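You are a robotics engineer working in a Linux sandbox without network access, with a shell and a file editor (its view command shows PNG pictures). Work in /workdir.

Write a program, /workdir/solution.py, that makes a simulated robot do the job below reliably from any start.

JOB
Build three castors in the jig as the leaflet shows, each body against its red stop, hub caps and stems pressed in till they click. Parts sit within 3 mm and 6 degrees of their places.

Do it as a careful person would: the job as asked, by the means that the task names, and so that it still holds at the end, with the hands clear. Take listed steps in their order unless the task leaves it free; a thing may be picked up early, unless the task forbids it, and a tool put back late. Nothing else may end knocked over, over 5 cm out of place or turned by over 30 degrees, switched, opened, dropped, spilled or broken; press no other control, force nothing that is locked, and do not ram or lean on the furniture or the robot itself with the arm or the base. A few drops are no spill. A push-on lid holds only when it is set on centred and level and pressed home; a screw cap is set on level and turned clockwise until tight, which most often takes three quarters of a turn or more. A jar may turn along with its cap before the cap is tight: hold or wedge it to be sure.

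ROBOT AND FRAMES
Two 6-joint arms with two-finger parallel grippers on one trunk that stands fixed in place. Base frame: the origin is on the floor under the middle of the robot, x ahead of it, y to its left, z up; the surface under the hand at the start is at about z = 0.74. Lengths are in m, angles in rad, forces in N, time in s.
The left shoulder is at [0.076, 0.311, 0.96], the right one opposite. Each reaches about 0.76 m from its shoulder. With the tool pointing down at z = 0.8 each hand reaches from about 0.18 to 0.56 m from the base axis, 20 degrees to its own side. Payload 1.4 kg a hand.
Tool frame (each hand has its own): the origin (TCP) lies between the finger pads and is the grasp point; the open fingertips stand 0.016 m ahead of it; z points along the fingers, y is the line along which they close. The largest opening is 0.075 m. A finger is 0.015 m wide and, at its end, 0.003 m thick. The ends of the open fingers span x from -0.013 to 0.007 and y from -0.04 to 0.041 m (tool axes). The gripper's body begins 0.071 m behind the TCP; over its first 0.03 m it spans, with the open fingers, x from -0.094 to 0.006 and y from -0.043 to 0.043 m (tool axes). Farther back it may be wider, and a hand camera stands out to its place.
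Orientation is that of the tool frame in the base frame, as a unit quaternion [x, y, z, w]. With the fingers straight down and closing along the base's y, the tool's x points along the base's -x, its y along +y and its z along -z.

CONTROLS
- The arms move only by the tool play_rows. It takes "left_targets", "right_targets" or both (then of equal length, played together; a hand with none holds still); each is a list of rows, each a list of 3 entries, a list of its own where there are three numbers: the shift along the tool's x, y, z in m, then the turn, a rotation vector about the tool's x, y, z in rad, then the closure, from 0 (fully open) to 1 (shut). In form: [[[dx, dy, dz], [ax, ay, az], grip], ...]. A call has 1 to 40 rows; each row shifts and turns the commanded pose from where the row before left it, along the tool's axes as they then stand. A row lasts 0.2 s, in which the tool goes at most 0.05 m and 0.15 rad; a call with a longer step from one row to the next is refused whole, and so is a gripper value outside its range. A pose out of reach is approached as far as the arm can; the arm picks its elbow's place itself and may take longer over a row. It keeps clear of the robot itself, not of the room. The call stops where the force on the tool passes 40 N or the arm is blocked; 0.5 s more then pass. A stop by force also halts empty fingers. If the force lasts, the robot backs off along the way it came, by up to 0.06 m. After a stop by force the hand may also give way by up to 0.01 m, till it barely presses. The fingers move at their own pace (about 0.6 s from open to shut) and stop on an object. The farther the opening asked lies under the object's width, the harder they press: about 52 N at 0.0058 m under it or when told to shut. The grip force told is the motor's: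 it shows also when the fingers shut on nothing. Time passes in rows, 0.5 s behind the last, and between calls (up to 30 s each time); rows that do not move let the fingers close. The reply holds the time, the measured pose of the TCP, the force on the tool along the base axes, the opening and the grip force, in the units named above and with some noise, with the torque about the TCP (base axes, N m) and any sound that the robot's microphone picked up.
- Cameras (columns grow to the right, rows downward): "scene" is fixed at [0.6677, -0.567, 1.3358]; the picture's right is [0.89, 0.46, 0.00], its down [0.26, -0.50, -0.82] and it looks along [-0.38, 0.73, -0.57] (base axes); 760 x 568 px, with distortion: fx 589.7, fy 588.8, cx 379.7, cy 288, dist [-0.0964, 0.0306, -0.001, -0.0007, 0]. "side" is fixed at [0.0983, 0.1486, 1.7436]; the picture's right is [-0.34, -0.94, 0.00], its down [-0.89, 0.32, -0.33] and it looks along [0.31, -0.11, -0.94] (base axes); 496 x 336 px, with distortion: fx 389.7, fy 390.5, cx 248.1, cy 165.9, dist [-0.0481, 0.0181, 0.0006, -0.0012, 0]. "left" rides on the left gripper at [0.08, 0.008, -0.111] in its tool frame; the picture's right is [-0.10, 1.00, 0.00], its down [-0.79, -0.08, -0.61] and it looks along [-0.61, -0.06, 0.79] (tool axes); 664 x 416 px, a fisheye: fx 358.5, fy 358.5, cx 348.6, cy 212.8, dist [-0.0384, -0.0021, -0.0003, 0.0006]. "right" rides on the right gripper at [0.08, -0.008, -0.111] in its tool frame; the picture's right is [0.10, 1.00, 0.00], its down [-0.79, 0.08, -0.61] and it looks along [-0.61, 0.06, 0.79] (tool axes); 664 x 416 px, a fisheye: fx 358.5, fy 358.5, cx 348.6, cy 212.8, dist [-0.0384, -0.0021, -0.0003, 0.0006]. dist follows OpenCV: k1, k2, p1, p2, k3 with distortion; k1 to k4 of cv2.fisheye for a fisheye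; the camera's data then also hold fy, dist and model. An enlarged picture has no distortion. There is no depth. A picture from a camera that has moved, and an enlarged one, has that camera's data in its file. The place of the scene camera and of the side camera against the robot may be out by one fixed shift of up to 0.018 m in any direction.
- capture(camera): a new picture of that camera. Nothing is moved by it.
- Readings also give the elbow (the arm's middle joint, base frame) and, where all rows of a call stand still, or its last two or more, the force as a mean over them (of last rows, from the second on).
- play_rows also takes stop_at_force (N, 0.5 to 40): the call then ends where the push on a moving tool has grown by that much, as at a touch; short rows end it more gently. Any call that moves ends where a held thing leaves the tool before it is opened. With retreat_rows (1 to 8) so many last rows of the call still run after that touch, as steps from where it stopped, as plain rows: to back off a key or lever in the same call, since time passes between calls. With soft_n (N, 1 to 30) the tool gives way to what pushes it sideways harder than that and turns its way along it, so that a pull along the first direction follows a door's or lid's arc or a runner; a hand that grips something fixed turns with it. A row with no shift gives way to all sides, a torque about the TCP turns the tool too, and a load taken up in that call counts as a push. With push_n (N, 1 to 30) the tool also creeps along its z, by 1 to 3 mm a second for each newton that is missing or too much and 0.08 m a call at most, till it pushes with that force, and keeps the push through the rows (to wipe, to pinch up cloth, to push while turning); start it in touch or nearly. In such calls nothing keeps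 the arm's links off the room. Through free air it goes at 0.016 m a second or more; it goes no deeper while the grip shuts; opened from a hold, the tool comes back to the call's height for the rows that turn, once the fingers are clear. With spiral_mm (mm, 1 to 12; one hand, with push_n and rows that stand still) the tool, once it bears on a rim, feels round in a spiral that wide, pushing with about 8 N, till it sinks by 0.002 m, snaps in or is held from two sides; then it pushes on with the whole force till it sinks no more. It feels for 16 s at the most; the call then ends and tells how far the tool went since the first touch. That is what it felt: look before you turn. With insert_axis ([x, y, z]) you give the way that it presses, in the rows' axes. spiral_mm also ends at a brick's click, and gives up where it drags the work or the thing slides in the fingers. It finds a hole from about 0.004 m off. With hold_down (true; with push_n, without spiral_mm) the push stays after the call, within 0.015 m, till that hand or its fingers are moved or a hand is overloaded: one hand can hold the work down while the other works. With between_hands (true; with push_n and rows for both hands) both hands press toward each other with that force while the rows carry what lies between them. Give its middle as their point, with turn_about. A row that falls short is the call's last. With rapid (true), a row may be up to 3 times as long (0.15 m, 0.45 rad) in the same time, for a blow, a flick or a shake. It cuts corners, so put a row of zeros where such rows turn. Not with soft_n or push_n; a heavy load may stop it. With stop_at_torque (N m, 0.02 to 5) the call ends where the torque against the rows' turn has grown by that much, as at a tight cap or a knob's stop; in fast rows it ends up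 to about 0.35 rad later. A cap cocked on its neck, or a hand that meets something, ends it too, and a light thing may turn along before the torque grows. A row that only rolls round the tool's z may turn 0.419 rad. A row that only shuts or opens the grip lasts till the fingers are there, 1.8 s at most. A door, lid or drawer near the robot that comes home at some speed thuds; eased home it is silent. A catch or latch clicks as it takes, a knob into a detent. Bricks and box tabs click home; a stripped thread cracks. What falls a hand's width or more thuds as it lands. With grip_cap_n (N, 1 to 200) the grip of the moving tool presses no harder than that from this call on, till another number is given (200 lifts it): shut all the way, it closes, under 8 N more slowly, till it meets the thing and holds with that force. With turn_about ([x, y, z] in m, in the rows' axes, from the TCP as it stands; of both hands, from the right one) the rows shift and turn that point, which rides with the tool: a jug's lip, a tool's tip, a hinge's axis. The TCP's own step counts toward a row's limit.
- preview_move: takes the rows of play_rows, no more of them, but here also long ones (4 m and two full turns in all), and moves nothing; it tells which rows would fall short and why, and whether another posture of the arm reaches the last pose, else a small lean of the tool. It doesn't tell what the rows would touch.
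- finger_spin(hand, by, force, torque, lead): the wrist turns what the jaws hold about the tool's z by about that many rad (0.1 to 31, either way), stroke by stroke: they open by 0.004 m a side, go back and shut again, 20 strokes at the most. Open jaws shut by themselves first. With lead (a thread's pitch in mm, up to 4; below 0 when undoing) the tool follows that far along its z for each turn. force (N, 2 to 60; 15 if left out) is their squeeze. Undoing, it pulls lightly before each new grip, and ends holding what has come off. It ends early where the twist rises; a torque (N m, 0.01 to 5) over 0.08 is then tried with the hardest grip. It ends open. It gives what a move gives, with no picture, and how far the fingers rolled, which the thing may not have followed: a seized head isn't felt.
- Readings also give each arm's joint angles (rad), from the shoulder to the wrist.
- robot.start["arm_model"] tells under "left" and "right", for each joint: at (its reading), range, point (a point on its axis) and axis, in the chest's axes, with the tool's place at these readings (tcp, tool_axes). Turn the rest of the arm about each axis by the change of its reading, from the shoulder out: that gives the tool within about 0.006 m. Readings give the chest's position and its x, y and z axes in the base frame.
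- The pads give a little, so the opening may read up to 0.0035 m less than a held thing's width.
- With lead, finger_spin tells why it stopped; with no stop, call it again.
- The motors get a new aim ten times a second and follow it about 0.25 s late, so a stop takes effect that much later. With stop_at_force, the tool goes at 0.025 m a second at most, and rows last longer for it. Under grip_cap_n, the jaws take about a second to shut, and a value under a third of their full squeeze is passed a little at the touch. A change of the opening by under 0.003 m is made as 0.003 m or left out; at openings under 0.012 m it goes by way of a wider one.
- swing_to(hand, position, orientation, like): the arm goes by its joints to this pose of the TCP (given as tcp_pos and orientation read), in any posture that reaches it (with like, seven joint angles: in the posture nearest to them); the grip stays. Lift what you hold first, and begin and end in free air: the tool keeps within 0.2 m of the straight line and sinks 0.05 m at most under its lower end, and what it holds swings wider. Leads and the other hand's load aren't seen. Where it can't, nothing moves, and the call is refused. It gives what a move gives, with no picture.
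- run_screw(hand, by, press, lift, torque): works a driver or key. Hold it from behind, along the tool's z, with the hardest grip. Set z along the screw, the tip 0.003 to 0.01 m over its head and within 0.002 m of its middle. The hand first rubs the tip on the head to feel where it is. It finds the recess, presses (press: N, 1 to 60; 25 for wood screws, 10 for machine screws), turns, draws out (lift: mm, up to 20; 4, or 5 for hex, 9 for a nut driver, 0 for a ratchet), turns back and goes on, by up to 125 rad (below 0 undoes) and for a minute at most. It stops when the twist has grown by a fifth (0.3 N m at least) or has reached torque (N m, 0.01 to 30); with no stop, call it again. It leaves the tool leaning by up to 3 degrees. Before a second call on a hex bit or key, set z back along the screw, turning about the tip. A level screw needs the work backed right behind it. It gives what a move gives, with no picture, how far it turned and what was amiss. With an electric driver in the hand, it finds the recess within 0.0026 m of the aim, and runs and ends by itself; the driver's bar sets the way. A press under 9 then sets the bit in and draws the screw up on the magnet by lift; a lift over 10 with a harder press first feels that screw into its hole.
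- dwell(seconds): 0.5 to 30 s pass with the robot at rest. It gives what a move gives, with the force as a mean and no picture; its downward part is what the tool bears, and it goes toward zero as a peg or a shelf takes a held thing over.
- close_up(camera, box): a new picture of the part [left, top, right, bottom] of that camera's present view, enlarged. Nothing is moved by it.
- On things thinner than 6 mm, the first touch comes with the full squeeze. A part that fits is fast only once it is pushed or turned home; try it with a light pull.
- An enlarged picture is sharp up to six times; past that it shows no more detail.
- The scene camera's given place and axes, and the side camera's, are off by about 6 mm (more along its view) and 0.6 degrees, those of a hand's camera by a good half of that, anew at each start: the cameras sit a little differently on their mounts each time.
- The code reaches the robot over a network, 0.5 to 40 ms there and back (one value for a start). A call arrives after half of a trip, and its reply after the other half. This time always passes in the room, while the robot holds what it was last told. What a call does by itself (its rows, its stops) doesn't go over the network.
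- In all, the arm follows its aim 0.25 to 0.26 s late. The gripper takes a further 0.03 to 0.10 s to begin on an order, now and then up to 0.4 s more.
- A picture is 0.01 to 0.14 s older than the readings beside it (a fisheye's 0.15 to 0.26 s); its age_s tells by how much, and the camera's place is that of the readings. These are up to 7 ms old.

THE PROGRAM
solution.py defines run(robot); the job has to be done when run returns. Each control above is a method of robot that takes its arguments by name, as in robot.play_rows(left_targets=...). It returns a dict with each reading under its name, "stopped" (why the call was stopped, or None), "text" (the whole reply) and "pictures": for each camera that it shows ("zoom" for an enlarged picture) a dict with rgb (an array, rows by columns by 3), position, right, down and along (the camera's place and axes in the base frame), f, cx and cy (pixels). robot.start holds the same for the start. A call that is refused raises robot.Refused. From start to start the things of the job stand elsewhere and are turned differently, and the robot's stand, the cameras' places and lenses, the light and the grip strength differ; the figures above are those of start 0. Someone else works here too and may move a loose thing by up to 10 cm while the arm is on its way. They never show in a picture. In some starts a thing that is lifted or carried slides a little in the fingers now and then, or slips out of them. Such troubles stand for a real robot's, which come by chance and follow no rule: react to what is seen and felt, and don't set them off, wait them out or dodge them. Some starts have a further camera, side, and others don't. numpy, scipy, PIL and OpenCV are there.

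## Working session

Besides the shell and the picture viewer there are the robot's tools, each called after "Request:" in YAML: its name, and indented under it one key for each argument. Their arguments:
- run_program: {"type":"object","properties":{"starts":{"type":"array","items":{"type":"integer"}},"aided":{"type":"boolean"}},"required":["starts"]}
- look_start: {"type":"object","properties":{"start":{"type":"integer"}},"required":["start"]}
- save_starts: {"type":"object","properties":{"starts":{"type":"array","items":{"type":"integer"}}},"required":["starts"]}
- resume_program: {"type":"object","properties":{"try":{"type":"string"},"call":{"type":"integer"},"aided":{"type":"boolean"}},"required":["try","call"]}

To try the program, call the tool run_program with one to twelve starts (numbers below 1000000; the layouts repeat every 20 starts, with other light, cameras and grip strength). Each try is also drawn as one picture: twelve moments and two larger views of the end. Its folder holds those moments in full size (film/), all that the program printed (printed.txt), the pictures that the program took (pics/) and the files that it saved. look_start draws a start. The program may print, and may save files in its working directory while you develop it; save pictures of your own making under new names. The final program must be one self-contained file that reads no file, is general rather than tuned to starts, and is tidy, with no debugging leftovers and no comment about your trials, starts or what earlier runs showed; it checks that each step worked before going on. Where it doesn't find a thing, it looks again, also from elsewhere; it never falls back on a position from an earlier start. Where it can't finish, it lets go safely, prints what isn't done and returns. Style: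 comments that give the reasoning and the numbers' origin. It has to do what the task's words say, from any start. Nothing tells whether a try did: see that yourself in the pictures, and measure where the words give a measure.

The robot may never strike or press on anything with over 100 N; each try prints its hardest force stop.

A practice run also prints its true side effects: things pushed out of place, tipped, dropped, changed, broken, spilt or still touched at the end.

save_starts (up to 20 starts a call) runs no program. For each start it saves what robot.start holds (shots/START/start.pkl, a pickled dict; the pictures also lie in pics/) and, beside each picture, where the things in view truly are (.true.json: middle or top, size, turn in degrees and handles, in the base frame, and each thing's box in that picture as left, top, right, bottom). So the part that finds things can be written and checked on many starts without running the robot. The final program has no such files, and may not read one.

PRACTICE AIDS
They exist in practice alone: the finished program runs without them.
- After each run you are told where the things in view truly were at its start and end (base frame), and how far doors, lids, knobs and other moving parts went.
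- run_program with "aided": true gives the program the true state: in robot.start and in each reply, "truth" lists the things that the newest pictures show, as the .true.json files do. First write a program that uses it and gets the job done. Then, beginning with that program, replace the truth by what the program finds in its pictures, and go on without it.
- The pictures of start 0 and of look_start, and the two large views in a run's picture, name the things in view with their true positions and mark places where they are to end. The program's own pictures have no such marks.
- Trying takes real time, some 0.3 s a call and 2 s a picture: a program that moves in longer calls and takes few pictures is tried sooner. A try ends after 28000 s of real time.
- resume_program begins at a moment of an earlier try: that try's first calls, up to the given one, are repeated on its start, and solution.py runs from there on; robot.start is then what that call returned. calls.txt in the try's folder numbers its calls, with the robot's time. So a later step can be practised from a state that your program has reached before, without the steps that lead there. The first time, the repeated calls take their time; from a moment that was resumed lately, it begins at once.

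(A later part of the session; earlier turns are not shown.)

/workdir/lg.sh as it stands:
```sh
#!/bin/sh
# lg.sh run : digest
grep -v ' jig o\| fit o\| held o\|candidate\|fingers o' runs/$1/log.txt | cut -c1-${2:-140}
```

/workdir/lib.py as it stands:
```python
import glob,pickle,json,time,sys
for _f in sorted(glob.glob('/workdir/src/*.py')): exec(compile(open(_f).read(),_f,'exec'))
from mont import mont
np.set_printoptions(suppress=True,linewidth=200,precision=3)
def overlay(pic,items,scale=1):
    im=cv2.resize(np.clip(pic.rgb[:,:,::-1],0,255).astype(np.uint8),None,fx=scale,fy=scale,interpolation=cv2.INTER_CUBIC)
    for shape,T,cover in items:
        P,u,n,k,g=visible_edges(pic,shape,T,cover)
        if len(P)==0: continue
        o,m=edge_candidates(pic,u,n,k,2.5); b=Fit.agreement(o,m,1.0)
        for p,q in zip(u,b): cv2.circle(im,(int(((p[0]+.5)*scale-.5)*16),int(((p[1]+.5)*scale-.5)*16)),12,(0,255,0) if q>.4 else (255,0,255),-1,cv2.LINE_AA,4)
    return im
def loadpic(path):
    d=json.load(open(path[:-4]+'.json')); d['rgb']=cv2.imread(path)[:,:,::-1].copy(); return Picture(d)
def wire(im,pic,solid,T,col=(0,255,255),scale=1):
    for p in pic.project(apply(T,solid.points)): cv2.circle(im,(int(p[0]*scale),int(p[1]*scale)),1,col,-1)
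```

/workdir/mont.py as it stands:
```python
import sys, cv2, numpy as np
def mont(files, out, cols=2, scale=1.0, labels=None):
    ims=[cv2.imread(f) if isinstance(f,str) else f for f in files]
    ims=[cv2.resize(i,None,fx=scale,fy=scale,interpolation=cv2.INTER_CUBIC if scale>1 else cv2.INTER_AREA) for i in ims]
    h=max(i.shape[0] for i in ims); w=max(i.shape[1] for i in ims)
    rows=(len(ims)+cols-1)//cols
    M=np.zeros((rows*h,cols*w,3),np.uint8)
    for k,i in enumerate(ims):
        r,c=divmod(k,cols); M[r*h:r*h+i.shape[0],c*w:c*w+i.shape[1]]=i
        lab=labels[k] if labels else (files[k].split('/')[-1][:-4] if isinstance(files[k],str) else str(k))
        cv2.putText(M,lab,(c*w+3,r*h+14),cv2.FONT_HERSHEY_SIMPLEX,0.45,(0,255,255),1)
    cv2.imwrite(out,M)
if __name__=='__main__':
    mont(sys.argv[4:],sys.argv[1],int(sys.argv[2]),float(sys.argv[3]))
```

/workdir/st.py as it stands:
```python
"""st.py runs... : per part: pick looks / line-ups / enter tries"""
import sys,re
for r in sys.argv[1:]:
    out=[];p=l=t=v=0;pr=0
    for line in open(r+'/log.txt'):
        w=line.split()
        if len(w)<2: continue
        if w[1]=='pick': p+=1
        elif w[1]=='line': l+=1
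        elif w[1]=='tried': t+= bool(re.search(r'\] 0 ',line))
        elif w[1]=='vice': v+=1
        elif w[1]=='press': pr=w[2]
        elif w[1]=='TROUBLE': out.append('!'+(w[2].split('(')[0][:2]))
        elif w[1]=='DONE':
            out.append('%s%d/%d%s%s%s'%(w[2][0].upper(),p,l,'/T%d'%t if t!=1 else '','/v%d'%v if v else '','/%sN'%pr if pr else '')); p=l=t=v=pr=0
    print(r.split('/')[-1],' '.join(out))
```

Request:
run_program:
  starts: [41,47,53,50,44,59]

```text
start 41: the program ran to its end; ended at 1221 s after 594 calls; force stops 0; side effects: none; picture: runs/033_start41/film.png
truly, at the start (base frame, m): castor axle middle [0.319, 0.018, 0.78], turned 30.0 degrees; castor wheel middle [0.35, 0.415, 0.757], turned -90.0 degrees; castor wheel middle [0.331, 0.26, 0.757], turned -40.0 degrees; castor body middle [0.36, -0.062, 0.758], turned -90.0 degrees; castor axle middle [0.323, -0.185, 0.772], turned 119.0 degrees; castor wheel middle [0.43, 0.415, 0.757], turned -90.0 degrees; castor wheel middle [0.43, 0.335, 0.757], turned -90.0 degrees; castor body middle [0.45, -0.062, 0.758], turned -90.0 degrees; castor axle middle [0.547, -0.214, 0.747], turned -178.0 degrees; castor wheel middle [0.522, 0.445, 0.757], turned -118.0 degrees; castor wheel middle [0.51, 0.335, 0.757], turned -90.0 degrees; castor body middle [0.54, -0.062, 0.758], turned -90.0 degrees; hub cap middle [0.6, 0.19, 0.755], turned -90.0 degrees; castor stem middle [0.592, 0.406, 0.766], turned -90.0 degrees; hub cap middle [0.6, 0.13, 0.755], turned -90.0 degrees; castor stem middle [0.592, 0.351, 0.766], turned -90.0 degrees
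truly, at the end (base frame, m): castor axle middle [0.47, 0.055, 0.79], turned 57.0 degrees; castor wheel middle [0.47, 0.145, 0.806], turned -140.0 degrees; castor wheel middle [0.331, 0.26, 0.757], turned -40.0 degrees; castor body middle [0.46, 0.139, 0.788], turned -92.0 degrees; castor axle middle [0.47, 0.145, 0.79], turned 155.0 degrees; castor wheel middle [0.47, 0.055, 0.77], turned -150.0 degrees; castor wheel middle [0.47, 0.146, 0.77], turned -161.0 degrees; castor body middle [0.46, 0.048, 0.788], turned -90.0 degrees; castor axle middle [0.547, -0.214, 0.747], turned -178.0 degrees; castor wheel middle [0.522, 0.445, 0.757], turned -118.0 degrees; castor wheel middle [0.47, 0.055, 0.805], turned -112.0 degrees; castor body middle [0.54, -0.062, 0.758], turned -90.0 degrees; hub cap middle [0.47, 0.055, 0.821], turned -100.0 degrees; castor stem middle [0.426, 0.124, 0.788], turned -92.0 degrees; hub cap middle [0.47, 0.145, 0.821], turned -77.0 degrees; castor stem middle [0.592, 0.351, 0.766], turned -90.0 degrees
Not done: castor 3 lacks its axle and all after it: no axle is to be found

start 47: the program ran to its end; ended at 1145 s after 644 calls; force stops 0; side effects: none; picture: runs/033_start47/film.png
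truly, at the start (base frame, m): castor axle middle [0.351, -0.122, 0.78], turned 161.0 degrees; castor wheel middle [0.314, 0.45, 0.757], turned -90.0 degrees; castor wheel middle [0.314, 0.37, 0.757], turned -90.0 degrees; castor body middle [0.324, -0.027, 0.758], turned -90.0 degrees; castor axle middle [0.535, -0.097, 0.78], turned 138.0 degrees; castor wheel middle [0.394, 0.45, 0.757], turned -90.0 degrees; castor wheel middle [0.394, 0.37, 0.757], turned -90.0 degrees; castor body middle [0.414, -0.027, 0.758], turned -90.0 degrees; castor axle middle [0.286, -0.176, 0.747], turned -14.0 degrees; castor wheel middle [0.474, 0.45, 0.757], turned -90.0 degrees; castor wheel middle [0.474, 0.37, 0.757], turned -90.0 degrees; castor body middle [0.504, -0.027, 0.758], turned -90.0 degrees; hub cap middle [0.564, 0.225, 0.755], turned -90.0 degrees; castor stem middle [0.556, 0.441, 0.766], turned -90.0 degrees; hub cap middle [0.564, 0.165, 0.755], turned -90.0 degrees; castor stem middle [0.556, 0.386, 0.766], turned -90.0 degrees
truly, at the end (base frame, m): castor axle middle [0.434, 0.091, 0.79], turned -176.0 degrees; castor wheel middle [0.435, 0.271, 0.77], turned -174.0 degrees; castor wheel middle [0.435, 0.271, 0.805], turned -139.0 degrees; castor body middle [0.425, 0.264, 0.788], turned -92.0 degrees; castor axle middle [0.435, 0.181, 0.79], turned 150.0 degrees; castor wheel middle [0.434, 0.091, 0.77], turned -173.0 degrees; castor wheel middle [0.434, 0.181, 0.77], turned -162.0 degrees; castor body middle [0.424, 0.084, 0.788], turned -90.0 degrees; castor axle middle [0.435, 0.271, 0.79], turned 168.0 degrees; castor wheel middle [0.435, 0.181, 0.805], turned -140.0 degrees; castor wheel middle [0.434, 0.091, 0.805], turned -139.0 degrees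; castor body middle [0.424, 0.174, 0.788], turned -92.0 degrees; hub cap middle [0.434, 0.091, 0.821], turned -112.0 degrees; castor stem middle [0.391, 0.249, 0.788], turned -92.0 degrees; hub cap middle [0.435, 0.181, 0.821], turned -102.0 degrees; castor stem middle [0.391, 0.159, 0.788], turned -92.0 degrees

start 53: the program ran to its end; ended at 988 s after 581 calls; force stops 0; side effects: none; picture: runs/033_start53/film.png
truly, at the start (base frame, m): castor axle middle [0.367, -0.158, 0.78], turned 176.0 degrees; castor wheel middle [0.323, 0.424, 0.757], turned 6.0 degrees; castor wheel middle [0.25, 0.336, 0.757], turned 136.0 degrees; castor body middle [0.289, -0.062, 0.758], turned -90.0 degrees; castor axle middle [0.517, -0.165, 0.78], turned 151.0 degrees; castor wheel middle [0.615, 0.436, 0.757], turned -5.0 degrees; castor wheel middle [0.359, 0.335, 0.757], turned -90.0 degrees; castor body middle [0.379, -0.062, 0.758], turned -90.0 degrees; castor axle middle [0.569, -0.096, 0.78], turned -107.0 degrees; castor wheel middle [0.439, 0.415, 0.757], turned -90.0 degrees; castor wheel middle [0.439, 0.335, 0.757], turned -90.0 degrees; castor body middle [0.469, -0.062, 0.758], turned -90.0 degrees; hub cap middle [0.529, 0.19, 0.755], turned -90.0 degrees; castor stem middle [0.521, 0.406, 0.766], turned -90.0 degrees; hub cap middle [0.529, 0.13, 0.755], turned -90.0 degrees; castor stem middle [0.521, 0.351, 0.766], turned -90.0 degrees
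truly, at the end (base frame, m): castor axle middle [0.399, 0.055, 0.79], turned -160.0 degrees; castor wheel middle [0.399, 0.145, 0.77], turned -66.0 degrees; castor wheel middle [0.4, 0.145, 0.806], turned 52.0 degrees; castor body middle [0.389, 0.229, 0.788], turned -92.0 degrees; castor axle middle [0.399, 0.145, 0.79], turned -173.0 degrees; castor wheel middle [0.399, 0.235, 0.805], turned -28.0 degrees; castor wheel middle [0.399, 0.056, 0.77], turned -137.0 degrees; castor body middle [0.389, 0.049, 0.788], turned -92.0 degrees; castor axle middle [0.399, 0.235, 0.79], turned -66.0 degrees; castor wheel middle [0.399, 0.235, 0.77], turned -149.0 degrees; castor wheel middle [0.4, 0.056, 0.805], turned -140.0 degrees; castor body middle [0.389, 0.138, 0.788], turned -91.0 degrees; hub cap middle [0.399, 0.055, 0.821], turned -113.0 degrees; castor stem middle [0.355, 0.214, 0.788], turned -92.0 degrees; hub cap middle [0.399, 0.145, 0.821], turned -92.0 degrees; castor stem middle [0.356, 0.123, 0.788], turned -91.0 degrees

start 50: the program ran to its end; ended at 981 s after 599 calls; force stops 0; side effects: none; picture: runs/033_start50/film.png
truly, at the start (base frame, m): castor axle middle [0.338, 0.02, 0.78], turned -82.0 degrees; castor wheel middle [0.33, 0.445, 0.757], turned -63.0 degrees; castor wheel middle [0.35, 0.335, 0.757], turned -90.0 degrees; castor body middle [0.36, -0.062, 0.758], turned -90.0 degrees; castor axle middle [0.314, -0.154, 0.78], turned -69.0 degrees; castor wheel middle [0.43, 0.415, 0.757], turned -90.0 degrees; castor wheel middle [0.43, 0.335, 0.757], turned -90.0 degrees; castor body middle [0.45, -0.062, 0.758], turned -90.0 degrees; castor axle middle [0.366, -0.158, 0.78], turned 132.0 degrees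; castor wheel middle [0.51, 0.415, 0.757], turned -90.0 degrees; castor wheel middle [0.51, 0.335, 0.757], turned -90.0 degrees; castor body middle [0.54, -0.062, 0.758], turned -90.0 degrees; hub cap middle [0.6, 0.19, 0.755], turned -90.0 degrees; castor stem middle [0.592, 0.406, 0.766], turned -90.0 degrees; hub cap middle [0.6, 0.13, 0.755], turned -90.0 degrees; castor stem middle [0.592, 0.351, 0.766], turned -90.0 degrees
truly, at the end (base frame, m): castor axle middle [0.47, 0.055, 0.79], turned -71.0 degrees; castor wheel middle [0.47, 0.235, 0.77], turned -146.0 degrees; castor wheel middle [0.471, 0.145, 0.805], turned -116.0 degrees; castor body middle [0.46, 0.138, 0.788], turned -91.0 degrees; castor wheel middle [0.47, 0.145, 0.77], turned -163.0 degrees; castor wheel middle [0.47, 0.055, 0.77], turned -150.0 degrees; castor body middle [0.46, 0.048, 0.788], turned -90.0 degrees; castor axle middle [0.47, 0.235, 0.79], turned -179.0 degrees; castor wheel middle [0.471, 0.235, 0.805], turned -115.0 degrees; castor wheel middle [0.47, 0.055, 0.805], turned -126.0 degrees; castor body middle [0.46, 0.228, 0.788], turned -91.0 degrees; hub cap middle [0.47, 0.055, 0.821], turned -81.0 degrees; castor stem middle [0.427, 0.213, 0.788], turned -91.0 degrees; hub cap middle [0.47, 0.145, 0.821], turned -55.0 degrees; castor stem middle [0.427, 0.123, 0.788], turned -91.0 degrees; hub cap middle [0.47, 0.235, 0.821], turned -42.0 degrees

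start 44: the program ran to its end; ended at 1059 s after 531 calls; force stops 0; side effects: none; picture: runs/033_start44/film.png
truly, at the start (base frame, m): castor axle middle [0.322, -0.091, 0.78], turned 134.0 degrees; castor wheel middle [0.264, 0.508, 0.757], turned 137.0 degrees; castor wheel middle [0.264, 0.387, 0.757], turned 52.0 degrees; castor body middle [0.289, 0.009, 0.758], turned -90.0 degrees; castor axle middle [0.344, -0.057, 0.78], turned -2.0 degrees; castor wheel middle [0.359, 0.486, 0.757], turned -90.0 degrees; castor wheel middle [0.359, 0.406, 0.757], turned -90.0 degrees; castor body middle [0.379, 0.009, 0.758], turned -90.0 degrees; castor axle middle [0.504, -0.094, 0.78], turned -49.0 degrees; castor wheel middle [0.439, 0.486, 0.757], turned -90.0 degrees; castor wheel middle [0.439, 0.406, 0.757], turned -90.0 degrees; castor body middle [0.469, 0.009, 0.758], turned -90.0 degrees; hub cap middle [0.529, 0.261, 0.755], turned -90.0 degrees; castor stem middle [0.521, 0.476, 0.766], turned -90.0 degrees; hub cap middle [0.529, 0.201, 0.755], turned -90.0 degrees; castor stem middle [0.521, 0.421, 0.766], turned -90.0 degrees
truly, at the end (base frame, m): castor axle middle [0.4, 0.216, 0.79], turned -180.0 degrees; castor wheel middle [0.399, 0.305, 0.77], turned 30.0 degrees; castor wheel middle [0.264, 0.388, 0.757], turned 52.0 degrees; castor body middle [0.389, 0.209, 0.788], turned -92.0 degrees; castor axle middle [0.399, 0.126, 0.79], turned 20.0 degrees; castor wheel middle [0.399, 0.126, 0.77], turned 175.0 degrees; castor wheel middle [0.399, 0.216, 0.77], turned -151.0 degrees; castor body middle [0.32, 0.089, 0.763], turned -83.0 degrees; castor axle middle [0.399, 0.305, 0.79], turned 0.0 degrees; castor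 wheel middle [0.4, 0.216, 0.805], turned -127.0 degrees; castor wheel middle [0.4, 0.126, 0.805], turned -139.0 degrees; castor body middle [0.389, 0.119, 0.788], turned -92.0 degrees; hub cap middle [0.399, 0.126, 0.821], turned -114.0 degrees; castor stem middle [0.521, 0.476, 0.766], turned -90.0 degrees; hub cap middle [0.4, 0.216, 0.821], turned -90.0 degrees; castor stem middle [0.356, 0.195, 0.788], turned -92.0 degrees
Not done: castor 3 lacks its body and all after it: no body is to be found

start 59: the program ran to its end; ended at 1106 s after 620 calls; force stops 0; side effects: none; picture: runs/033_start59/film.png
truly, at the start (base frame, m): castor axle middle [0.333, -0.025, 0.78], turned 33.0 degrees; castor wheel middle [0.265, 0.575, 0.757], turned 29.0 degrees; castor wheel middle [0.26, 0.423, 0.757], turned 155.0 degrees; castor body middle [0.289, 0.079, 0.758], turned -90.0 degrees; castor axle middle [0.294, -0.08, 0.747], turned 11.0 degrees; castor wheel middle [0.359, 0.556, 0.757], turned -90.0 degrees; castor wheel middle [0.359, 0.476, 0.757], turned -90.0 degrees; castor body middle [0.379, 0.079, 0.758], turned -90.0 degrees; castor axle middle [0.429, 0.006, 0.78], turned -90.0 degrees; castor wheel middle [0.439, 0.556, 0.757], turned -90.0 degrees; castor wheel middle [0.573, 0.59, 0.757], turned 65.0 degrees; castor body middle [0.469, 0.079, 0.758], turned -90.0 degrees; hub cap middle [0.529, 0.331, 0.755], turned -90.0 degrees; castor stem middle [0.521, 0.547, 0.766], turned -90.0 degrees; hub cap middle [0.529, 0.271, 0.755], turned -90.0 degrees; castor stem middle [0.521, 0.492, 0.766], turned -90.0 degrees
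truly, at the end (base frame, m): castor axle middle [0.399, 0.197, 0.79], turned 59.0 degrees; castor wheel middle [0.399, 0.287, 0.77], turned -79.0 degrees; castor wheel middle [0.4, 0.287, 0.805], turned 81.0 degrees; castor body middle [0.39, 0.37, 0.788], turned -91.0 degrees; castor axle middle [0.4, 0.377, 0.79], turned 82.0 degrees; castor wheel middle [0.399, 0.377, 0.77], turned -173.0 degrees; castor wheel middle [0.399, 0.197, 0.77], turned -162.0 degrees; castor body middle [0.389, 0.28, 0.788], turned -92.0 degrees; castor axle middle [0.399, 0.287, 0.79], turned -53.0 degrees; castor wheel middle [0.399, 0.197, 0.805], turned -151.0 degrees; castor wheel middle [0.4, 0.377, 0.805], turned 52.0 degrees; castor body middle [0.389, 0.19, 0.788], turned -92.0 degrees; hub cap middle [0.399, 0.197, 0.821], turned -113.0 degrees; castor stem middle [0.356, 0.354, 0.788], turned -91.0 degrees; hub cap middle [0.399, 0.287, 0.821], turned -77.0 degrees; castor stem middle [0.356, 0.265, 0.788], turned -92.0 degrees
```

```bash
cd /workdir && python3 st.py runs/033_*; grep -h 'off stop' runs/033_*/log.txt | cut -c1-70 | paste - - -; grep -h 'TROUBLE' runs/033_*/log.txt | cut -c1-100; grep 'candidate axle\|confirm\|DONE axle' runs/033_start41/log.txt | cut -c1-100 | head -50
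```

```text
033_start41 A1/4 A1/3 W2/1 W1/1 !Lo B4/3 B1/1 W1/3 W2/1 C1/4/15N C2/3/15N S2/3/v3 S4/11/T2/v3
033_start44 A1/2 A1/1 A1/3 W1/1 W1/4 W1/2 !St !Lo B2/3 B1/1 W1/1 W1/1 C1/2/12N C1/5/15N S1/3/v2 S3/3/v2
033_start47 !Lo A2/1 A3/8 A6/3 W2/2 W3/1 W1/1 B3/2 !Lo !Lo B3/3 B2/1 W2/1 W2/2 W1/2 C1/1/15N C2/2/15N C1/3/15N S1/6/v2 S2/3/T2/v2 S1/5/v3
033_start50 A1/3 A1/2 A1/2 W2/3 W2/1 W2/1 B2/3 !Lo B3/3 B4/4 W2/1 W1/2 W1/2 C1/1/15N C1/1/12N C1/4/12N S2/3/v1 S4/8/T2/v2 S3/4/v3
033_start53 A1/6 A2/4 A2/2 !Lo W2/1 W1/1 W1/1 B1/2 B1/5 B2/1 W1/4 W1/1 W1/2 C1/2/12N C3/1/15N C1/1/33N S1/4/v3 S1/4/v3 S1/3/v2
033_start59 A2/2 A1/3 A3/4 W3/1 W2/1 W1/1 B2/3 B1/2 B3/4 W3/3 W1/1 W1/3 C4/2/12N C1/3/15N C1/1/15N S1/4/v2 S1/5/v3 S4/4/v3
590 off stop 0.65 [ 0.25  0.05 -0.2 ] -0.10	593 off stop 0.68 [-0.76  2.11  0.25] -2.15	527 off stop 0.77 [-0.34  1.85  0.47] -2.10
530 off stop 0.68 [-0.38  2.04  0.28] -2.13	637 off stop 0.76 [-0.11  0.34  0.38] -0.29	640 off stop 0.72 [-0.22  1.92 -0.19] -1.59
643 off stop 0.70 [ 0.04  1.49 -0.26] -1.34	592 off stop 0.71 [0.04 0.03 0.23] -0.34	595 off stop 0.69 [ 0.29  1.14 -0.07] -1.41
598 off stop 0.69 [ 0.47  0.6  -0.29] -0.87	574 off stop 0.73 [-0.47  2.03  0.26] -2.09	577 off stop 0.72 [0.15 0.88 0.09] -1.15
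580 off stop 0.69 [-0.08  1.82 -0.31] -2.09	613 off stop 0.66 [-0.51  1.91  0.46] -1.80	616 off stop 0.70 [-0.29  1.81  0.16] -1.68
619 off stop 0.72 [ 0.5   0.92 -0.33] -0.72		
292 TROUBLE Lost('a body is not where it was')
188 TROUBLE Stopped('stopped in row 10 (left hand): the held thing left the tool; the commanded pose
198 TROUBLE Lost('a body is not where it was')
 55 TROUBLE Lost('a axle is not where it was')
266 TROUBLE Lost('a cap is not where it was')
273 TROUBLE Lost('a body is not where it was')
207 TROUBLE Lost('a body is not where it was')
134 TROUBLE Lost('a wheel is not where it was')
 25 confirm wheel 0.62 [-121.  271.    3.]
 28 confirm wheel 0.62 [ 52. 302.   2.]
 29 confirm wheel 0.63 [ 40. 192.   2.]
 32 confirm wheel 0.63 [-40. 191.   1.]
 35 confirm wheel 0.65 [-139.  116.    1.]
 38 confirm wheel 0.64 [-41. 272.   2.]
 41 confirm stem 0.77 [ 99. 206.  17.]
 42 confirm stem 0.74 [ 99. 151.  17.]
 43 confirm stem 0.76 [ 99. 261.  17.]
 43 candidate axle 0.48 0.81 [-151. -127.   -1.] -0.05
 43 candidate axle 0.45 0.80 [-148. -331.   -8.] 0.09
 43 candidate axle 0.23 0.49 [-131.  137.    1.] 0.18
 43 candidate axle 0.22 0.02 [-185. -325.   -8.] 0.00
 43 candidate axle 0.37 0.33 [ 78. 306.  11.] 2.15
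 43 candidate axle 0.34 0.51 [  67. -382.    1.] 83.03
 43 candidate axle 0.31 0.56 [  70. -399.   -2.] 85.72
 43 candidate axle 0.31 0.19 [-54. 133.  10.] -88.07
 43 candidate axle 0.30 0.30 [-186. -321.   11.] 90.63
 43 candidate axle 0.30 0.42 [  72. -313.    1.] -90.26
 43 candidate axle 0.30 0.38 [-31. 139.  10.] -2.00
 43 candidate axle 0.29 0.12 [-57.  67.  10.] 86.24
 47 confirm axle 0.33 [  74. -392.    2.]
 48 confirm axle 0.28 [  70. -399.   -2.]
 49 confirm axle 0.44 [  75. -317.    3.]
 64 candidate axle 0.43 0.37 [143. 342. -10.] -0.03
 64 candidate axle 0.30 0.64 [160. 340. -10.] 0.02
 64 candidate axle 0.28 0.09 [105. 323.  -8.] 0.00
 64 candidate axle 0.28 0.55 [-137.  293.   -0.] -0.01
 64 candidate axle 0.28 0.47 [-229.  157.   -8.] -0.00
 64 candidate axle 0.27 0.41 [-20. 298.   0.] 0.00
 64 candidate axle 0.25 0.45 [-131.  311.   -9.] 0.01
 64 candidate axle 0.24 0.34 [-97. 295.   0.] 0.00
 67 confirm axle 0.09 [160. 340. -10.]
 68 confirm axle 0.12 [143. 342. -10.]
 71 confirm axle 0.34 [-137.  293.   -0.]
 71 candidate axle 0.43 0.39 [132. 341.   1.] -1.95
 71 candidate axle 0.37 0.37 [154. 342.  -0.] -6.65
 71 candidate axle 0.36 0.48 [ 86. 322.   1.] -13.66
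 71 candidate axle 0.34 0.55 [ -41. -383.    2.] -149.48
 71 candidate axle 0.34 0.48 [-49. 148.  11.] -6.80
 71 candidate axle 0.33 0.50 [-14. 323.   0.] 85.22
 71 candidate axle 0.32 0.46 [ 50. 150.  10.] -172.11
 71 candidate axle 0.32 0.50 [-106. -397.    1.] -0.17
 75 confirm axle 0.30 [ -41. -383.    2.]
 79 confirm axle 0.18 [ 86. 322.   1.]
 80 confirm axle 0.09 [132. 341.   1.]
 96 candidate axle 0.27 0.00 [-172. -418.   -8.] 0.00
 96 candidate axle 0.23 0.35 [-230. -316.   -8.] -0.13
 96 candidate axle 0.23 0.20 [-200.   75.   -8.] 0.00
 96 candidate axle 0.23 0.39 [ -67. -380.   -9.] -0.00
```

```bash
cd /workdir && ./lg.sh 033_start44 | awk '/DONE body 1/{f=1} f' | head -24; grep 'candidate body' runs/033_start44/log.txt | tail -12; ls runs/033_start44/film runs/033_start41/pics | head -40
```

```text
251 DONE body 1 447.50
255 landed [  1.23  -8.35  17.   -10.75  -0.36  -4.97]
257 landed [  2.15  10.21 -17.54   3.58   0.29  -0.41]
270 confirm body 0.36 [ -68. -118.    3.]
271 confirm body 0.40 [ -68. -118.    3.]
274 confirm body 0.12 [-128. -423.   -8.]
276 landed [  3.41  16.94   2.19  -8.12 -10.41  -2.93]
278 landed [  5.02   3.68 -13.61   9.58  -6.23  -6.64]
280 landed [  0.81   6.84 -17.67  10.45   0.8   -4.67]
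293 confirm body 0.37 [ -69. -120.    1.]
294 confirm body 0.26 [ -69. -120.    1.]
297 confirm body 0.00 [-226.   27.   -8.]
300 confirm body 0.00 [-225.  -14.  -11.]
319 confirm body 0.37 [ -71. -117.    3.]
322 confirm body 0.20 [ 42. 358.  -8.]
325 confirm body 0.38 [ -71. -117.    3.]
328 confirm body 0.12 [-120. -423.   -8.]
332 confirm body 0.10 [ 45. 343.  -8.]
332 ways wheel 0 0.21 left 3
337 pick miss [ 0.17  0.32 -0.19] [ 0.02 -0.18 -0.02]
339 shut 48.30 32.20
345 line up ahead 4.05 miss [ 0.26 -0.14  0.  ] askew 0.21
346 tried [ 0. -0.  0.] 0 7.15 [-0.04 -0.04 -1.87]
347 home 0.38 [ 0.36 -0.2  -2.83]
293 candidate body 0.24 0.23 [167. 327.  -8.] -60.00
316 candidate body 0.33 0.65 [ -71. -117.    3.] 10.53
316 candidate body 0.21 0.33 [ 42. 358.  -8.] 0.00
322 candidate body 0.43 0.65 [ -71. -117.    3.] 10.53
322 candidate body 0.25 0.30 [ 45. 343.  -8.] -144.00
322 candidate body 0.25 0.17 [-233. -323.   -8.] 174.00
322 candidate body 0.24 0.36 [-120. -423.   -8.] 174.00
322 candidate body 0.23 0.29 [ -87. -141.    0.] 180.00
322 candidate body 0.23 0.27 [-225. -270.   -8.] 84.00
322 candidate body 0.21 0.29 [ -35. -383.   -8.] 42.00
322 candidate body 0.21 0.24 [-223. -247.   -8.] 84.00
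322 candidate body 0.20 0.28 [ 17. 345.  -8.] -60.00
runs/033_start41/pics:
000_left.json
000_left.png
000_right.json
000_right.png
000_scene.json
000_scene.png
000_side.json
000_side.png
006_right.json
006_right.png
007_zoom.json
007_zoom.png
010_right.json
010_right.png
012_right.json
012_right.png
015_right.json
015_right.png
019_left.json
019_left.png
020_zoom.json
020_zoom.png
023_left.json
023_left.png
025_left.json
025_left.png
028_left.json
028_left.png
030_left.json
030_left.png
031_zoom.json
031_zoom.png
034_left.json
034_left.png
035_zoom.json
035_zoom.png
036_zoom.json
036_zoom.png
038_left.json
```

```bash
cd /workdir && python3 - <<'EOF'
import cv2
from mont import mont
P='runs/033_start41/pics/'
import glob
fs=[P+'012_right.png',P+'015_right.png']+sorted(glob.glob(P+'04[7-9]_zoom.png'))
ims=[cv2.imread(f) for f in fs]; ims=[cv2.resize(i,None,fx=640/max(i.shape[:2]) if 'right' in f else 400/max(i.shape[:2]),fy=640/max(i.shape[:2]) if 'right' in f else 400/max(i.shape[:2])) for i,f in zip(ims,fs)]
mont(ims,'tmp/a.png',2,1,[f.split('/')[-1] for f in fs])
EOF
grep -n ' 47 \| 48 \| 49 ' runs/033_start41/log.txt | grep '^[0-9]*: 4[789]' | cut -c1-120 | head -30; grep '^27[01] ' runs/033_start44/log.txt | cut -c1-120 | head -5;  awk '$1>=180 && $1<=200' runs/033_start44/log.txt | grep -v 'jig o' | cut -c1-130 | head -30
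```

```text
261: 47    jig o221_jig n 74 share 0.85 moved [-0.05  0.09 -0.2 ] [-0.06  0.01  0.04]
262: 47    fit o222_axle n 179 share 0.38 moved [-1.03 -6.12 -3.83] [-0.98  0.18 -0.22]
263: 47    fit o223_axle n 180 share 0.42 moved [ 0.15 -0.96 -4.32] [-0.03  0.2   0.03]
264: 47    fit o224_axle n 172 share 0.44 moved [ 0.03  5.03 -1.77] [-0.2  -0.19  0.03]
265: 47    fit o225_axle n 180 share 0.41 moved [-0.46 -5.05  1.71] [ 0.14  0.12 -0.08]
266: 47    fit o226_axle n 172 share 0.45 moved [ 0.29 -0.49 -5.21] [-0.02 -0.21  0.01]
267: 47    fit o227_axle n 172 share 0.44 moved [-0.68  0.48  5.09] [ 0.01 -0.2  -0.08]
268: 47 confirm axle 0.33 [  74. -392.    2.]
269: 48    jig o228_jig n 74 share 0.85 moved [-0.05  0.07 -0.19] [-0.06 -0.02  0.05]
270: 48    fit o229_axle n 173 share 0.40 moved [ 0.94 -3.78 -1.97] [1.72 0.07 0.18]
271: 48    fit o230_axle n 173 share 0.39 moved [-0.89  0.99 -0.45] [-0.1  -0.1  -0.06]
272: 48    fit o231_axle n 173 share 0.38 moved [-1.28  6.44 -2.73] [0.3  0.54 0.15]
273: 48    fit o232_axle n 173 share 0.39 moved [ 0.75 -5.2   0.62] [ 0.01  0.06 -0.05]
274: 48    fit o233_axle n 180 share 0.41 moved [-0.88  0.76  4.8 ] [ 0.13  0.33 -0.02]
275: 48    fit o234_axle n 180 share 0.40 moved [-0.84  0.5   5.11] [-0.11  0.17 -0.07]
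276: 48 confirm axle 0.28 [  70. -399.   -2.]
277: 49    jig o235_jig n 74 share 0.85 moved [-0.07  0.08 -0.19] [-0.06 -0.05  0.06]
278: 49    fit o236_axle n 173 share 0.43 moved [-1.66  3.25  4.08] [-1.1  -0.25 -0.05]
279: 49    fit o237_axle n 173 share 0.44 moved [-2.   -0.45 -0.1 ] [ 0.19 -0.52  0.08]
280: 49    fit o238_axle n 173 share 0.41 moved [-0.82 -4.51 -1.39] [-0.43  0.18 -0.06]
281: 49    fit o239_axle n 173 share 0.41 moved [ 0.93  6.99 -1.35] [-0.54  0.37  0.11]
282: 49    fit o240_axle n 173 share 0.41 moved [-1.36  0.61  3.82] [-0.44  0.17 -0.03]
283: 49    fit o241_axle n 172 share 0.44 moved [-1.42  0.06 -5.45] [-0.01 -0.54  0.15]
284: 49 confirm axle 0.44 [  75. -317.    3.]
270    jig o379_jig n 125 share 0.86 moved [ 0.46  0.21 -0.26] [-0.08  0.01  0.14]
270    fit o380_body n 364 share 0.36 moved [-0.09 -1.61  0.19] [-0.36 -0.44 -2.34]
270    fit o381_body n 364 share 0.36 moved [-0.05  0.01  0.21] [-0.41 -0.44  0.04]
270    fit o382_body n 364 share 0.36 moved [-4.55  0.38  0.31] [-0.04 -0.43 -0.44]
270    fit o383_body n 364 share 0.36 moved [ 5.66 -0.69  0.37] [ 0.06 -0.55 -0.67]
181    fit o252_body n 121 share 0.88 moved [-0.27 -0.55 -0.47] [0.1  0.47 0.09]
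182    fit o254_body n 345 share 0.67 moved [-1.36  0.13  0.73] [ 0.08  0.83 -0.35]
184    fit o256_body n 185 share 0.58 moved [ 0.06  1.19 -0.79] [-0.16  0.9   0.46]
184    fit o257_body n 185 share 0.57 moved [-0.    0.01 -0.78] [-0.15  0.88  0.02]
184    fit o258_body n 185 share 0.58 moved [-1.97  0.01 -0.78] [-0.16  0.91  0.01]
184    fit o259_body n 185 share 0.58 moved [ 1.94 -0.   -0.77] [-0.16  0.91 -0.01]
184    fit o260_body n 185 share 0.58 moved [-0.02 -1.95 -0.77] [-0.15  0.91  0.  ]
184    fit o261_body n 185 share 0.58 moved [ 0.02  1.95 -0.79] [-0.16  0.89 -0.01]
184 pick miss [0.35 0.25 0.  ] [ 0.12 -0.02 -0.44]
186 shut 21.00 54.40
188 STOPPED stopped in row 10 (left hand): the held thing left the tool; the commanded pose is now the measured one
188 TEXT stopped in row 10 (left hand): the held thing left the tool; the commanded pose is now the measured one
188 TROUBLE Stopped('stopped in row 10 (left hand): the held thing left the tool; the commanded pose is now the measured one')
192    fit o264_body n 332 share 0.10 moved [ 0.62 -0.15  2.66] [-1.58  0.62  7.39]
192 sitting body 0.10 [ 0.62 -0.15  2.66] 1.70 7.39
192    fit o265_body n 359 share 0.15 moved [ 0.39 -2.2   4.6 ] [ 1.36  1.83 -1.73]
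192 sitting body 0.15 [ 0.39 -2.2  10.6 ] 2.28 -1.73
192    fit o266_body n 363 share 0.14 moved [-0.23 -1.64 -0.14] [ 2.14  1.18 -1.74]
192 sitting body 0.14 [-0.23 -1.64 11.86] 2.45 -1.74
192    fit o267_body n 363 share 0.12 moved [-0.11  0.18 -1.19] [-2.4  -0.41 -0.54]
192 sitting body 0.12 [-0.11  0.18 16.81] 2.43 -0.54
192    fit o268_body n 364 share 0.13 moved [-0.5  -0.24 -1.61] [ 1.75 -2.48 -0.5 ]
192 sitting body 0.13 [-0.5  -0.24 22.39] 3.04 -0.50
192    fit o269_body n 360 share 0.15 moved [ 0.26 -1.7   2.16] [ 0.95 -1.74 -2.21]
192 sitting body 0.15 [ 0.26 -1.7  32.16] 1.98 -2.21
192    fit o270_body n 338 share 0.18 moved [ 0.07 -1.51  0.43] [ 0.26 -0.77 -1.59]
192 sitting body 0.18 [ 0.07 -1.51 36.43] 0.81 -1.59
195    fit o273_body n 285 share 0.08 moved [-0.15 -1.38 -1.38] [ 2.38  2.48 -0.24]
195 sitting body 0.08 [-0.15 -1.38 -1.38] 3.43 -0.24
195    fit o274_body n 345 share 0.15 moved [-1.44  1.59 -4.2 ] [-1.72 -0.62  7.99]
```

View /workdir/tmp/a.png

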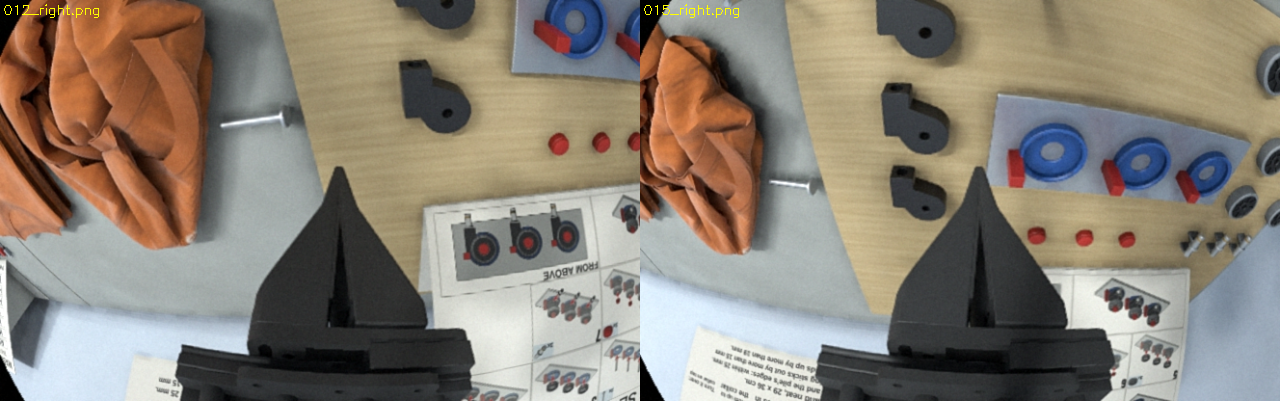

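```bash
cd /workdir && python3 ov.py runs/033_start41 3 430 241 241r 227 && cp tmp/ov.png tmp/a.png && python3 ov.py runs/033_start44 3 430 380 380r 380:0 && python3 -c "
import cv2,numpy as np
cv2.imwrite('tmp/a.png',np.vstack([cv2.imread('tmp/a.png'),cv2.imread('tmp/ov.png')]))"
```

```text
(no output)
```

View /workdir/tmp/a.png

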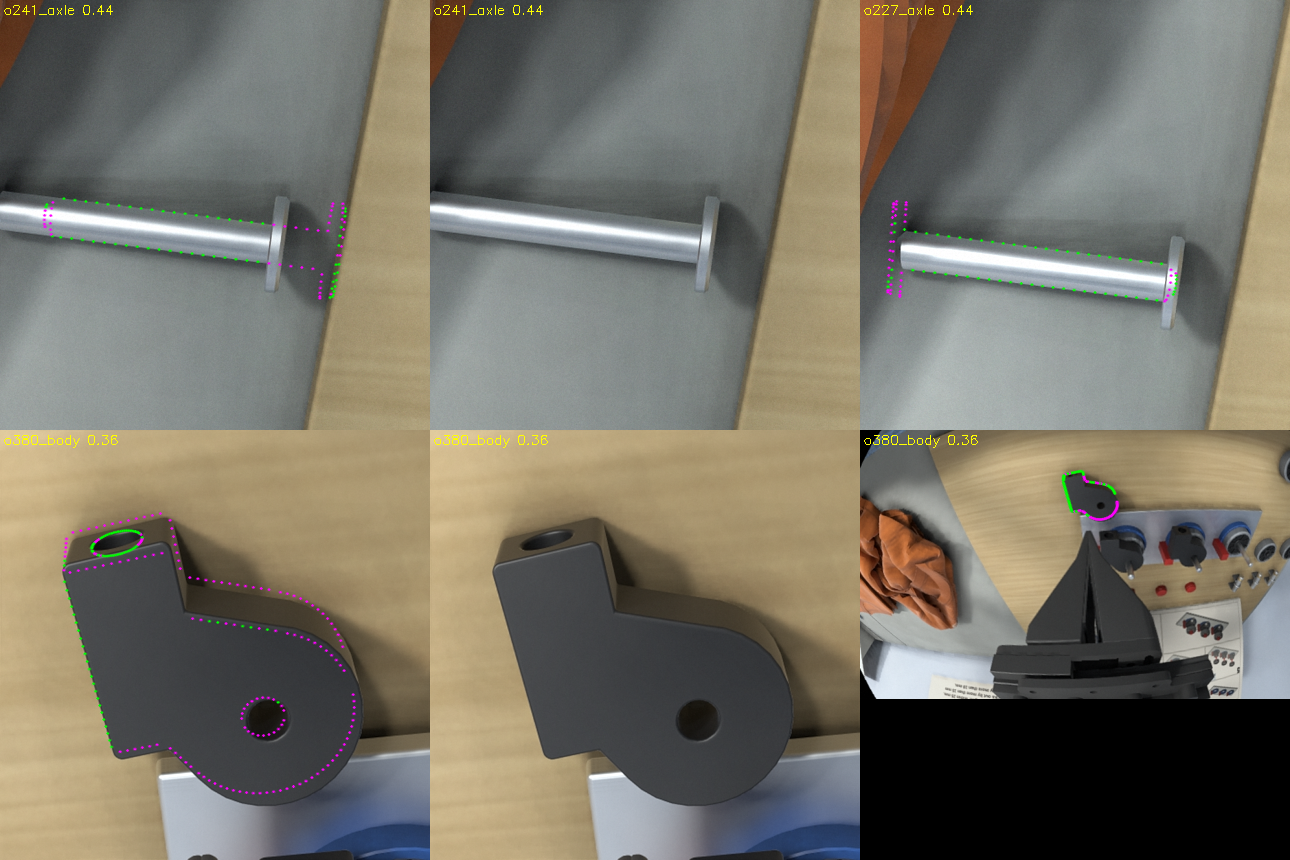

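```bash
cd /workdir && show(){ awk -v a=$2 -v b=$3 '$1>=a && $1<=b' runs/033_start$1/log.txt | grep -v ' jig o' | cut -c1-125 | awk '{k=$1" "$2; if(k!=p || ($2!="fit" && $2!="candidate")) print; p=k}'; echo; }; show 47 262 280; show 50 204 214; show 41 288 298; grep -B3 -A14 'press 3 ' runs/033_start53/log.txt | tail -22 | cut -c1-130
```

```text
263    fit o492_body n 291 share 0.60 moved [-0.25  0.65  0.03] [-0.2   0.62  0.05]
263 sitting body 0.60 [-0.25  0.65  0.03] 0.65 0.05
263    fit o493_body n 291 share 0.59 moved [-0.16  0.65  0.  ] [-0.2   0.54  0.07]
263 DONE body 0 528.20
263 ways body 1 0.71 left 2
265    fit o496_cap n 60 share 0.14 moved [-7.98  2.6  -0.96] [-0.03  0.18 -0.02]
266    fit o498_cap n 120 share 0.07 moved [-0.86 -8.24 -0.45] [ 0.09  0.13 -0.16]
266 TROUBLE Lost('a cap is not where it was')
267 landed [ 0.35 23.82  5.06 -2.55 -1.46 -0.93]
269 landed [ -0.57 -11.91  20.9  -11.06  -2.87   0.79]
270    fit o506_cap n 60 share 0.93 moved [ 1.07 -3.84 -0.48] [0.02 0.06 0.  ]
270 candidate cap 0.60 0.91 [132. -74.  -1.] 0.06
270 ways body 1 0.73 left 2
272    fit o509_body n 132 share 0.88 moved [-9.23  7.37 -2.41] [0.23 0.75 0.19]
273    fit o511_body n 376 share 0.31 moved [-0.58 -0.04 -1.85] [ 0.06  0.48 -0.14]
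273 TROUBLE Lost('a body is not where it was')
277    fit o519_body n 120 share 0.96 moved [-1.75  3.35 -2.28] [0.29 0.35 3.78]
277 candidate body 0.62 0.95 [ 119. -232.   -1.] 3.45
277 ways body 1 1.43 left 2
279    fit o522_body n 132 share 0.95 moved [-0.45  0.09 -2.85] [ 0.37  0.62 -0.04]
280    fit o524_body n 376 share 0.73 moved [ 0.04  0.34 -2.48] [0.62 0.23 0.05]

204    fit o278_body n 315 share 0.55 moved [-0.56  0.41  0.21] [-0.23  0.68 -0.24]
204 sitting body 0.55 [-0.56  0.41  0.21] 0.72 -0.24
204    fit o279_body n 309 share 0.55 moved [-0.38  0.43  0.14] [-0.18  0.57 -0.19]
204 DONE body 0 355.60
204 ways body 1 0.86 left 2
206    fit o282_body n 105 share 0.13 moved [12.   -9.35  0.24] [-0.01 -0.02 14.79]
207    fit o284_body n 340 share 0.01 moved [-0.42  1.22 -0.09] [-0.06  0.04  0.95]
207 TROUBLE Lost('a body is not where it was')
211    fit o292_body n 128 share 0.94 moved [-0.62  1.88 -0.33] [-0.05  0.06  0.79]
211 candidate body 0.61 0.94 [ -32. -218.   -1.] 0.53
211 ways body 1 0.74 left 2
213    fit o295_body n 123 share 0.88 moved [-0.44  0.45 -0.48] [ 0.1   0.44 -0.06]
214    fit o297_body n 348 share 0.69 moved [-0.66  0.33  0.32] [-0.09  0.13  0.19]

289    fit o873_wheel n 209 share 0.59 moved [-0.72  0.23  0.06] [0.21 0.18 0.01]
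289 sitting wheel 0.59 [-0.72  0.23  0.06] 0.27 0.01
289    fit o874_wheel n 209 share 0.59 moved [-0.7   0.19  0.02] [0.16 0.14 0.01]
289 DONE wheel 1 741.00
289 ways body 0 0.66 left 3
291    fit o877_body n 110 share 0.02 moved [13.51  1.19  0.13] [-0.03  0.02  3.95]
292    fit o879_body n 351 share 0.01 moved [ 0.84 -1.86  0.16] [ 0.06  0.06 -1.6 ]
292 TROUBLE Lost('a body is not where it was')
296    fit o887_body n 126 share 0.91 moved [ 2.95 -1.75 -0.26] [-0.08  0.13  3.81]
296 candidate body 0.45 0.92 [-112. -125.    0.] 4.07
296 ways body 0 0.79 left 3
298    fit o890_body n 133 share 0.80 moved [ 0.3   1.24 -0.36] [0.04 0.43 0.34]

398    fit o467_body n 199 share 0.83 moved [ 0.03 -0.07 -0.06] [ 0.33 -0.43  0.02]
398 DONE cap 1 687.00
398 ways cap 2 0.51 left 1
--
413 tried [ 0. -0.  0.] 1.50 2.67 [ 1.39 -0.23 -7.55]
414 TEXT heard: snap
414 tried [ 0. -0.  0.] 3 7.38 [ 0.51 -0.06 -5.85]
416 press 3 [ 0.33 -0.09 -4.31] [1.6, -1.2, 2.3] [-0.2   0.81 -0.21] -0.11
417 press 6 [ 0.37 -0.08 -7.6 ] [-0.4, -0.6, 5.8] [-0.62  0.46 -0.53] -0.62
418 press 9 [  0.28  -0.09 -10.55] [0.7, 0.8, 10.6] [-1.03  0.91 -1.02] -0.96
419 press 12 [  0.35  -0.13 -13.95] [0.1, -0.2, 13.3] [-1.4   0.77 -1.3 ] -1.50
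420 press 15 [  0.24  -0.04 -16.81] [2.1, 0.0, 16.0] [-1.8   0.35 -1.68] -1.95
421 press 18 [  0.73  -0.32 -21.41] [0.2, 0.3, 19.7] [-2.36  1.3  -1.9 ] -2.48
422 press 21 [  0.61  -0.22 -23.53] [-0.7, 0.8, 22.7] [-4.69  1.43 -3.39] -1.69
423 press 24 [  0.41  -0.34 -25.83] [0.6, 0.1, 24.6] [-6.26  2.62 -5.77] 0.03
424 press 27 [  0.27  -0.36 -28.43] [-2.0, 0.6, 26.8] [-7.48  3.   -7.38] 0.97
425 press 30 [  0.15  -0.25 -31.19] [-0.2, 0.2, 28.2] [-7.9   2.66 -7.68] 0.50
426 press 33 [  0.31  -0.12 -34.75] [-0.5, 0.2, 31.9] [-8.6   2.01 -7.99] 0.11
431    jig o480_jig n 76 share 0.77 moved [ 0.01  0.07 -0.08] [-0.01  0.04 -0.03]
432    jig o481_jig n 148 share 0.69 moved [0.07 0.34 0.37] [ 0.   -0.   -0.08]
432    fit o482_cap n 118 share 0.85 moved [-0.41  0.62  0.16] [0.28 1.19 0.01]
432 sitting cap 0.85 [-0.41  0.62  0.16] 1.22 0.01
```

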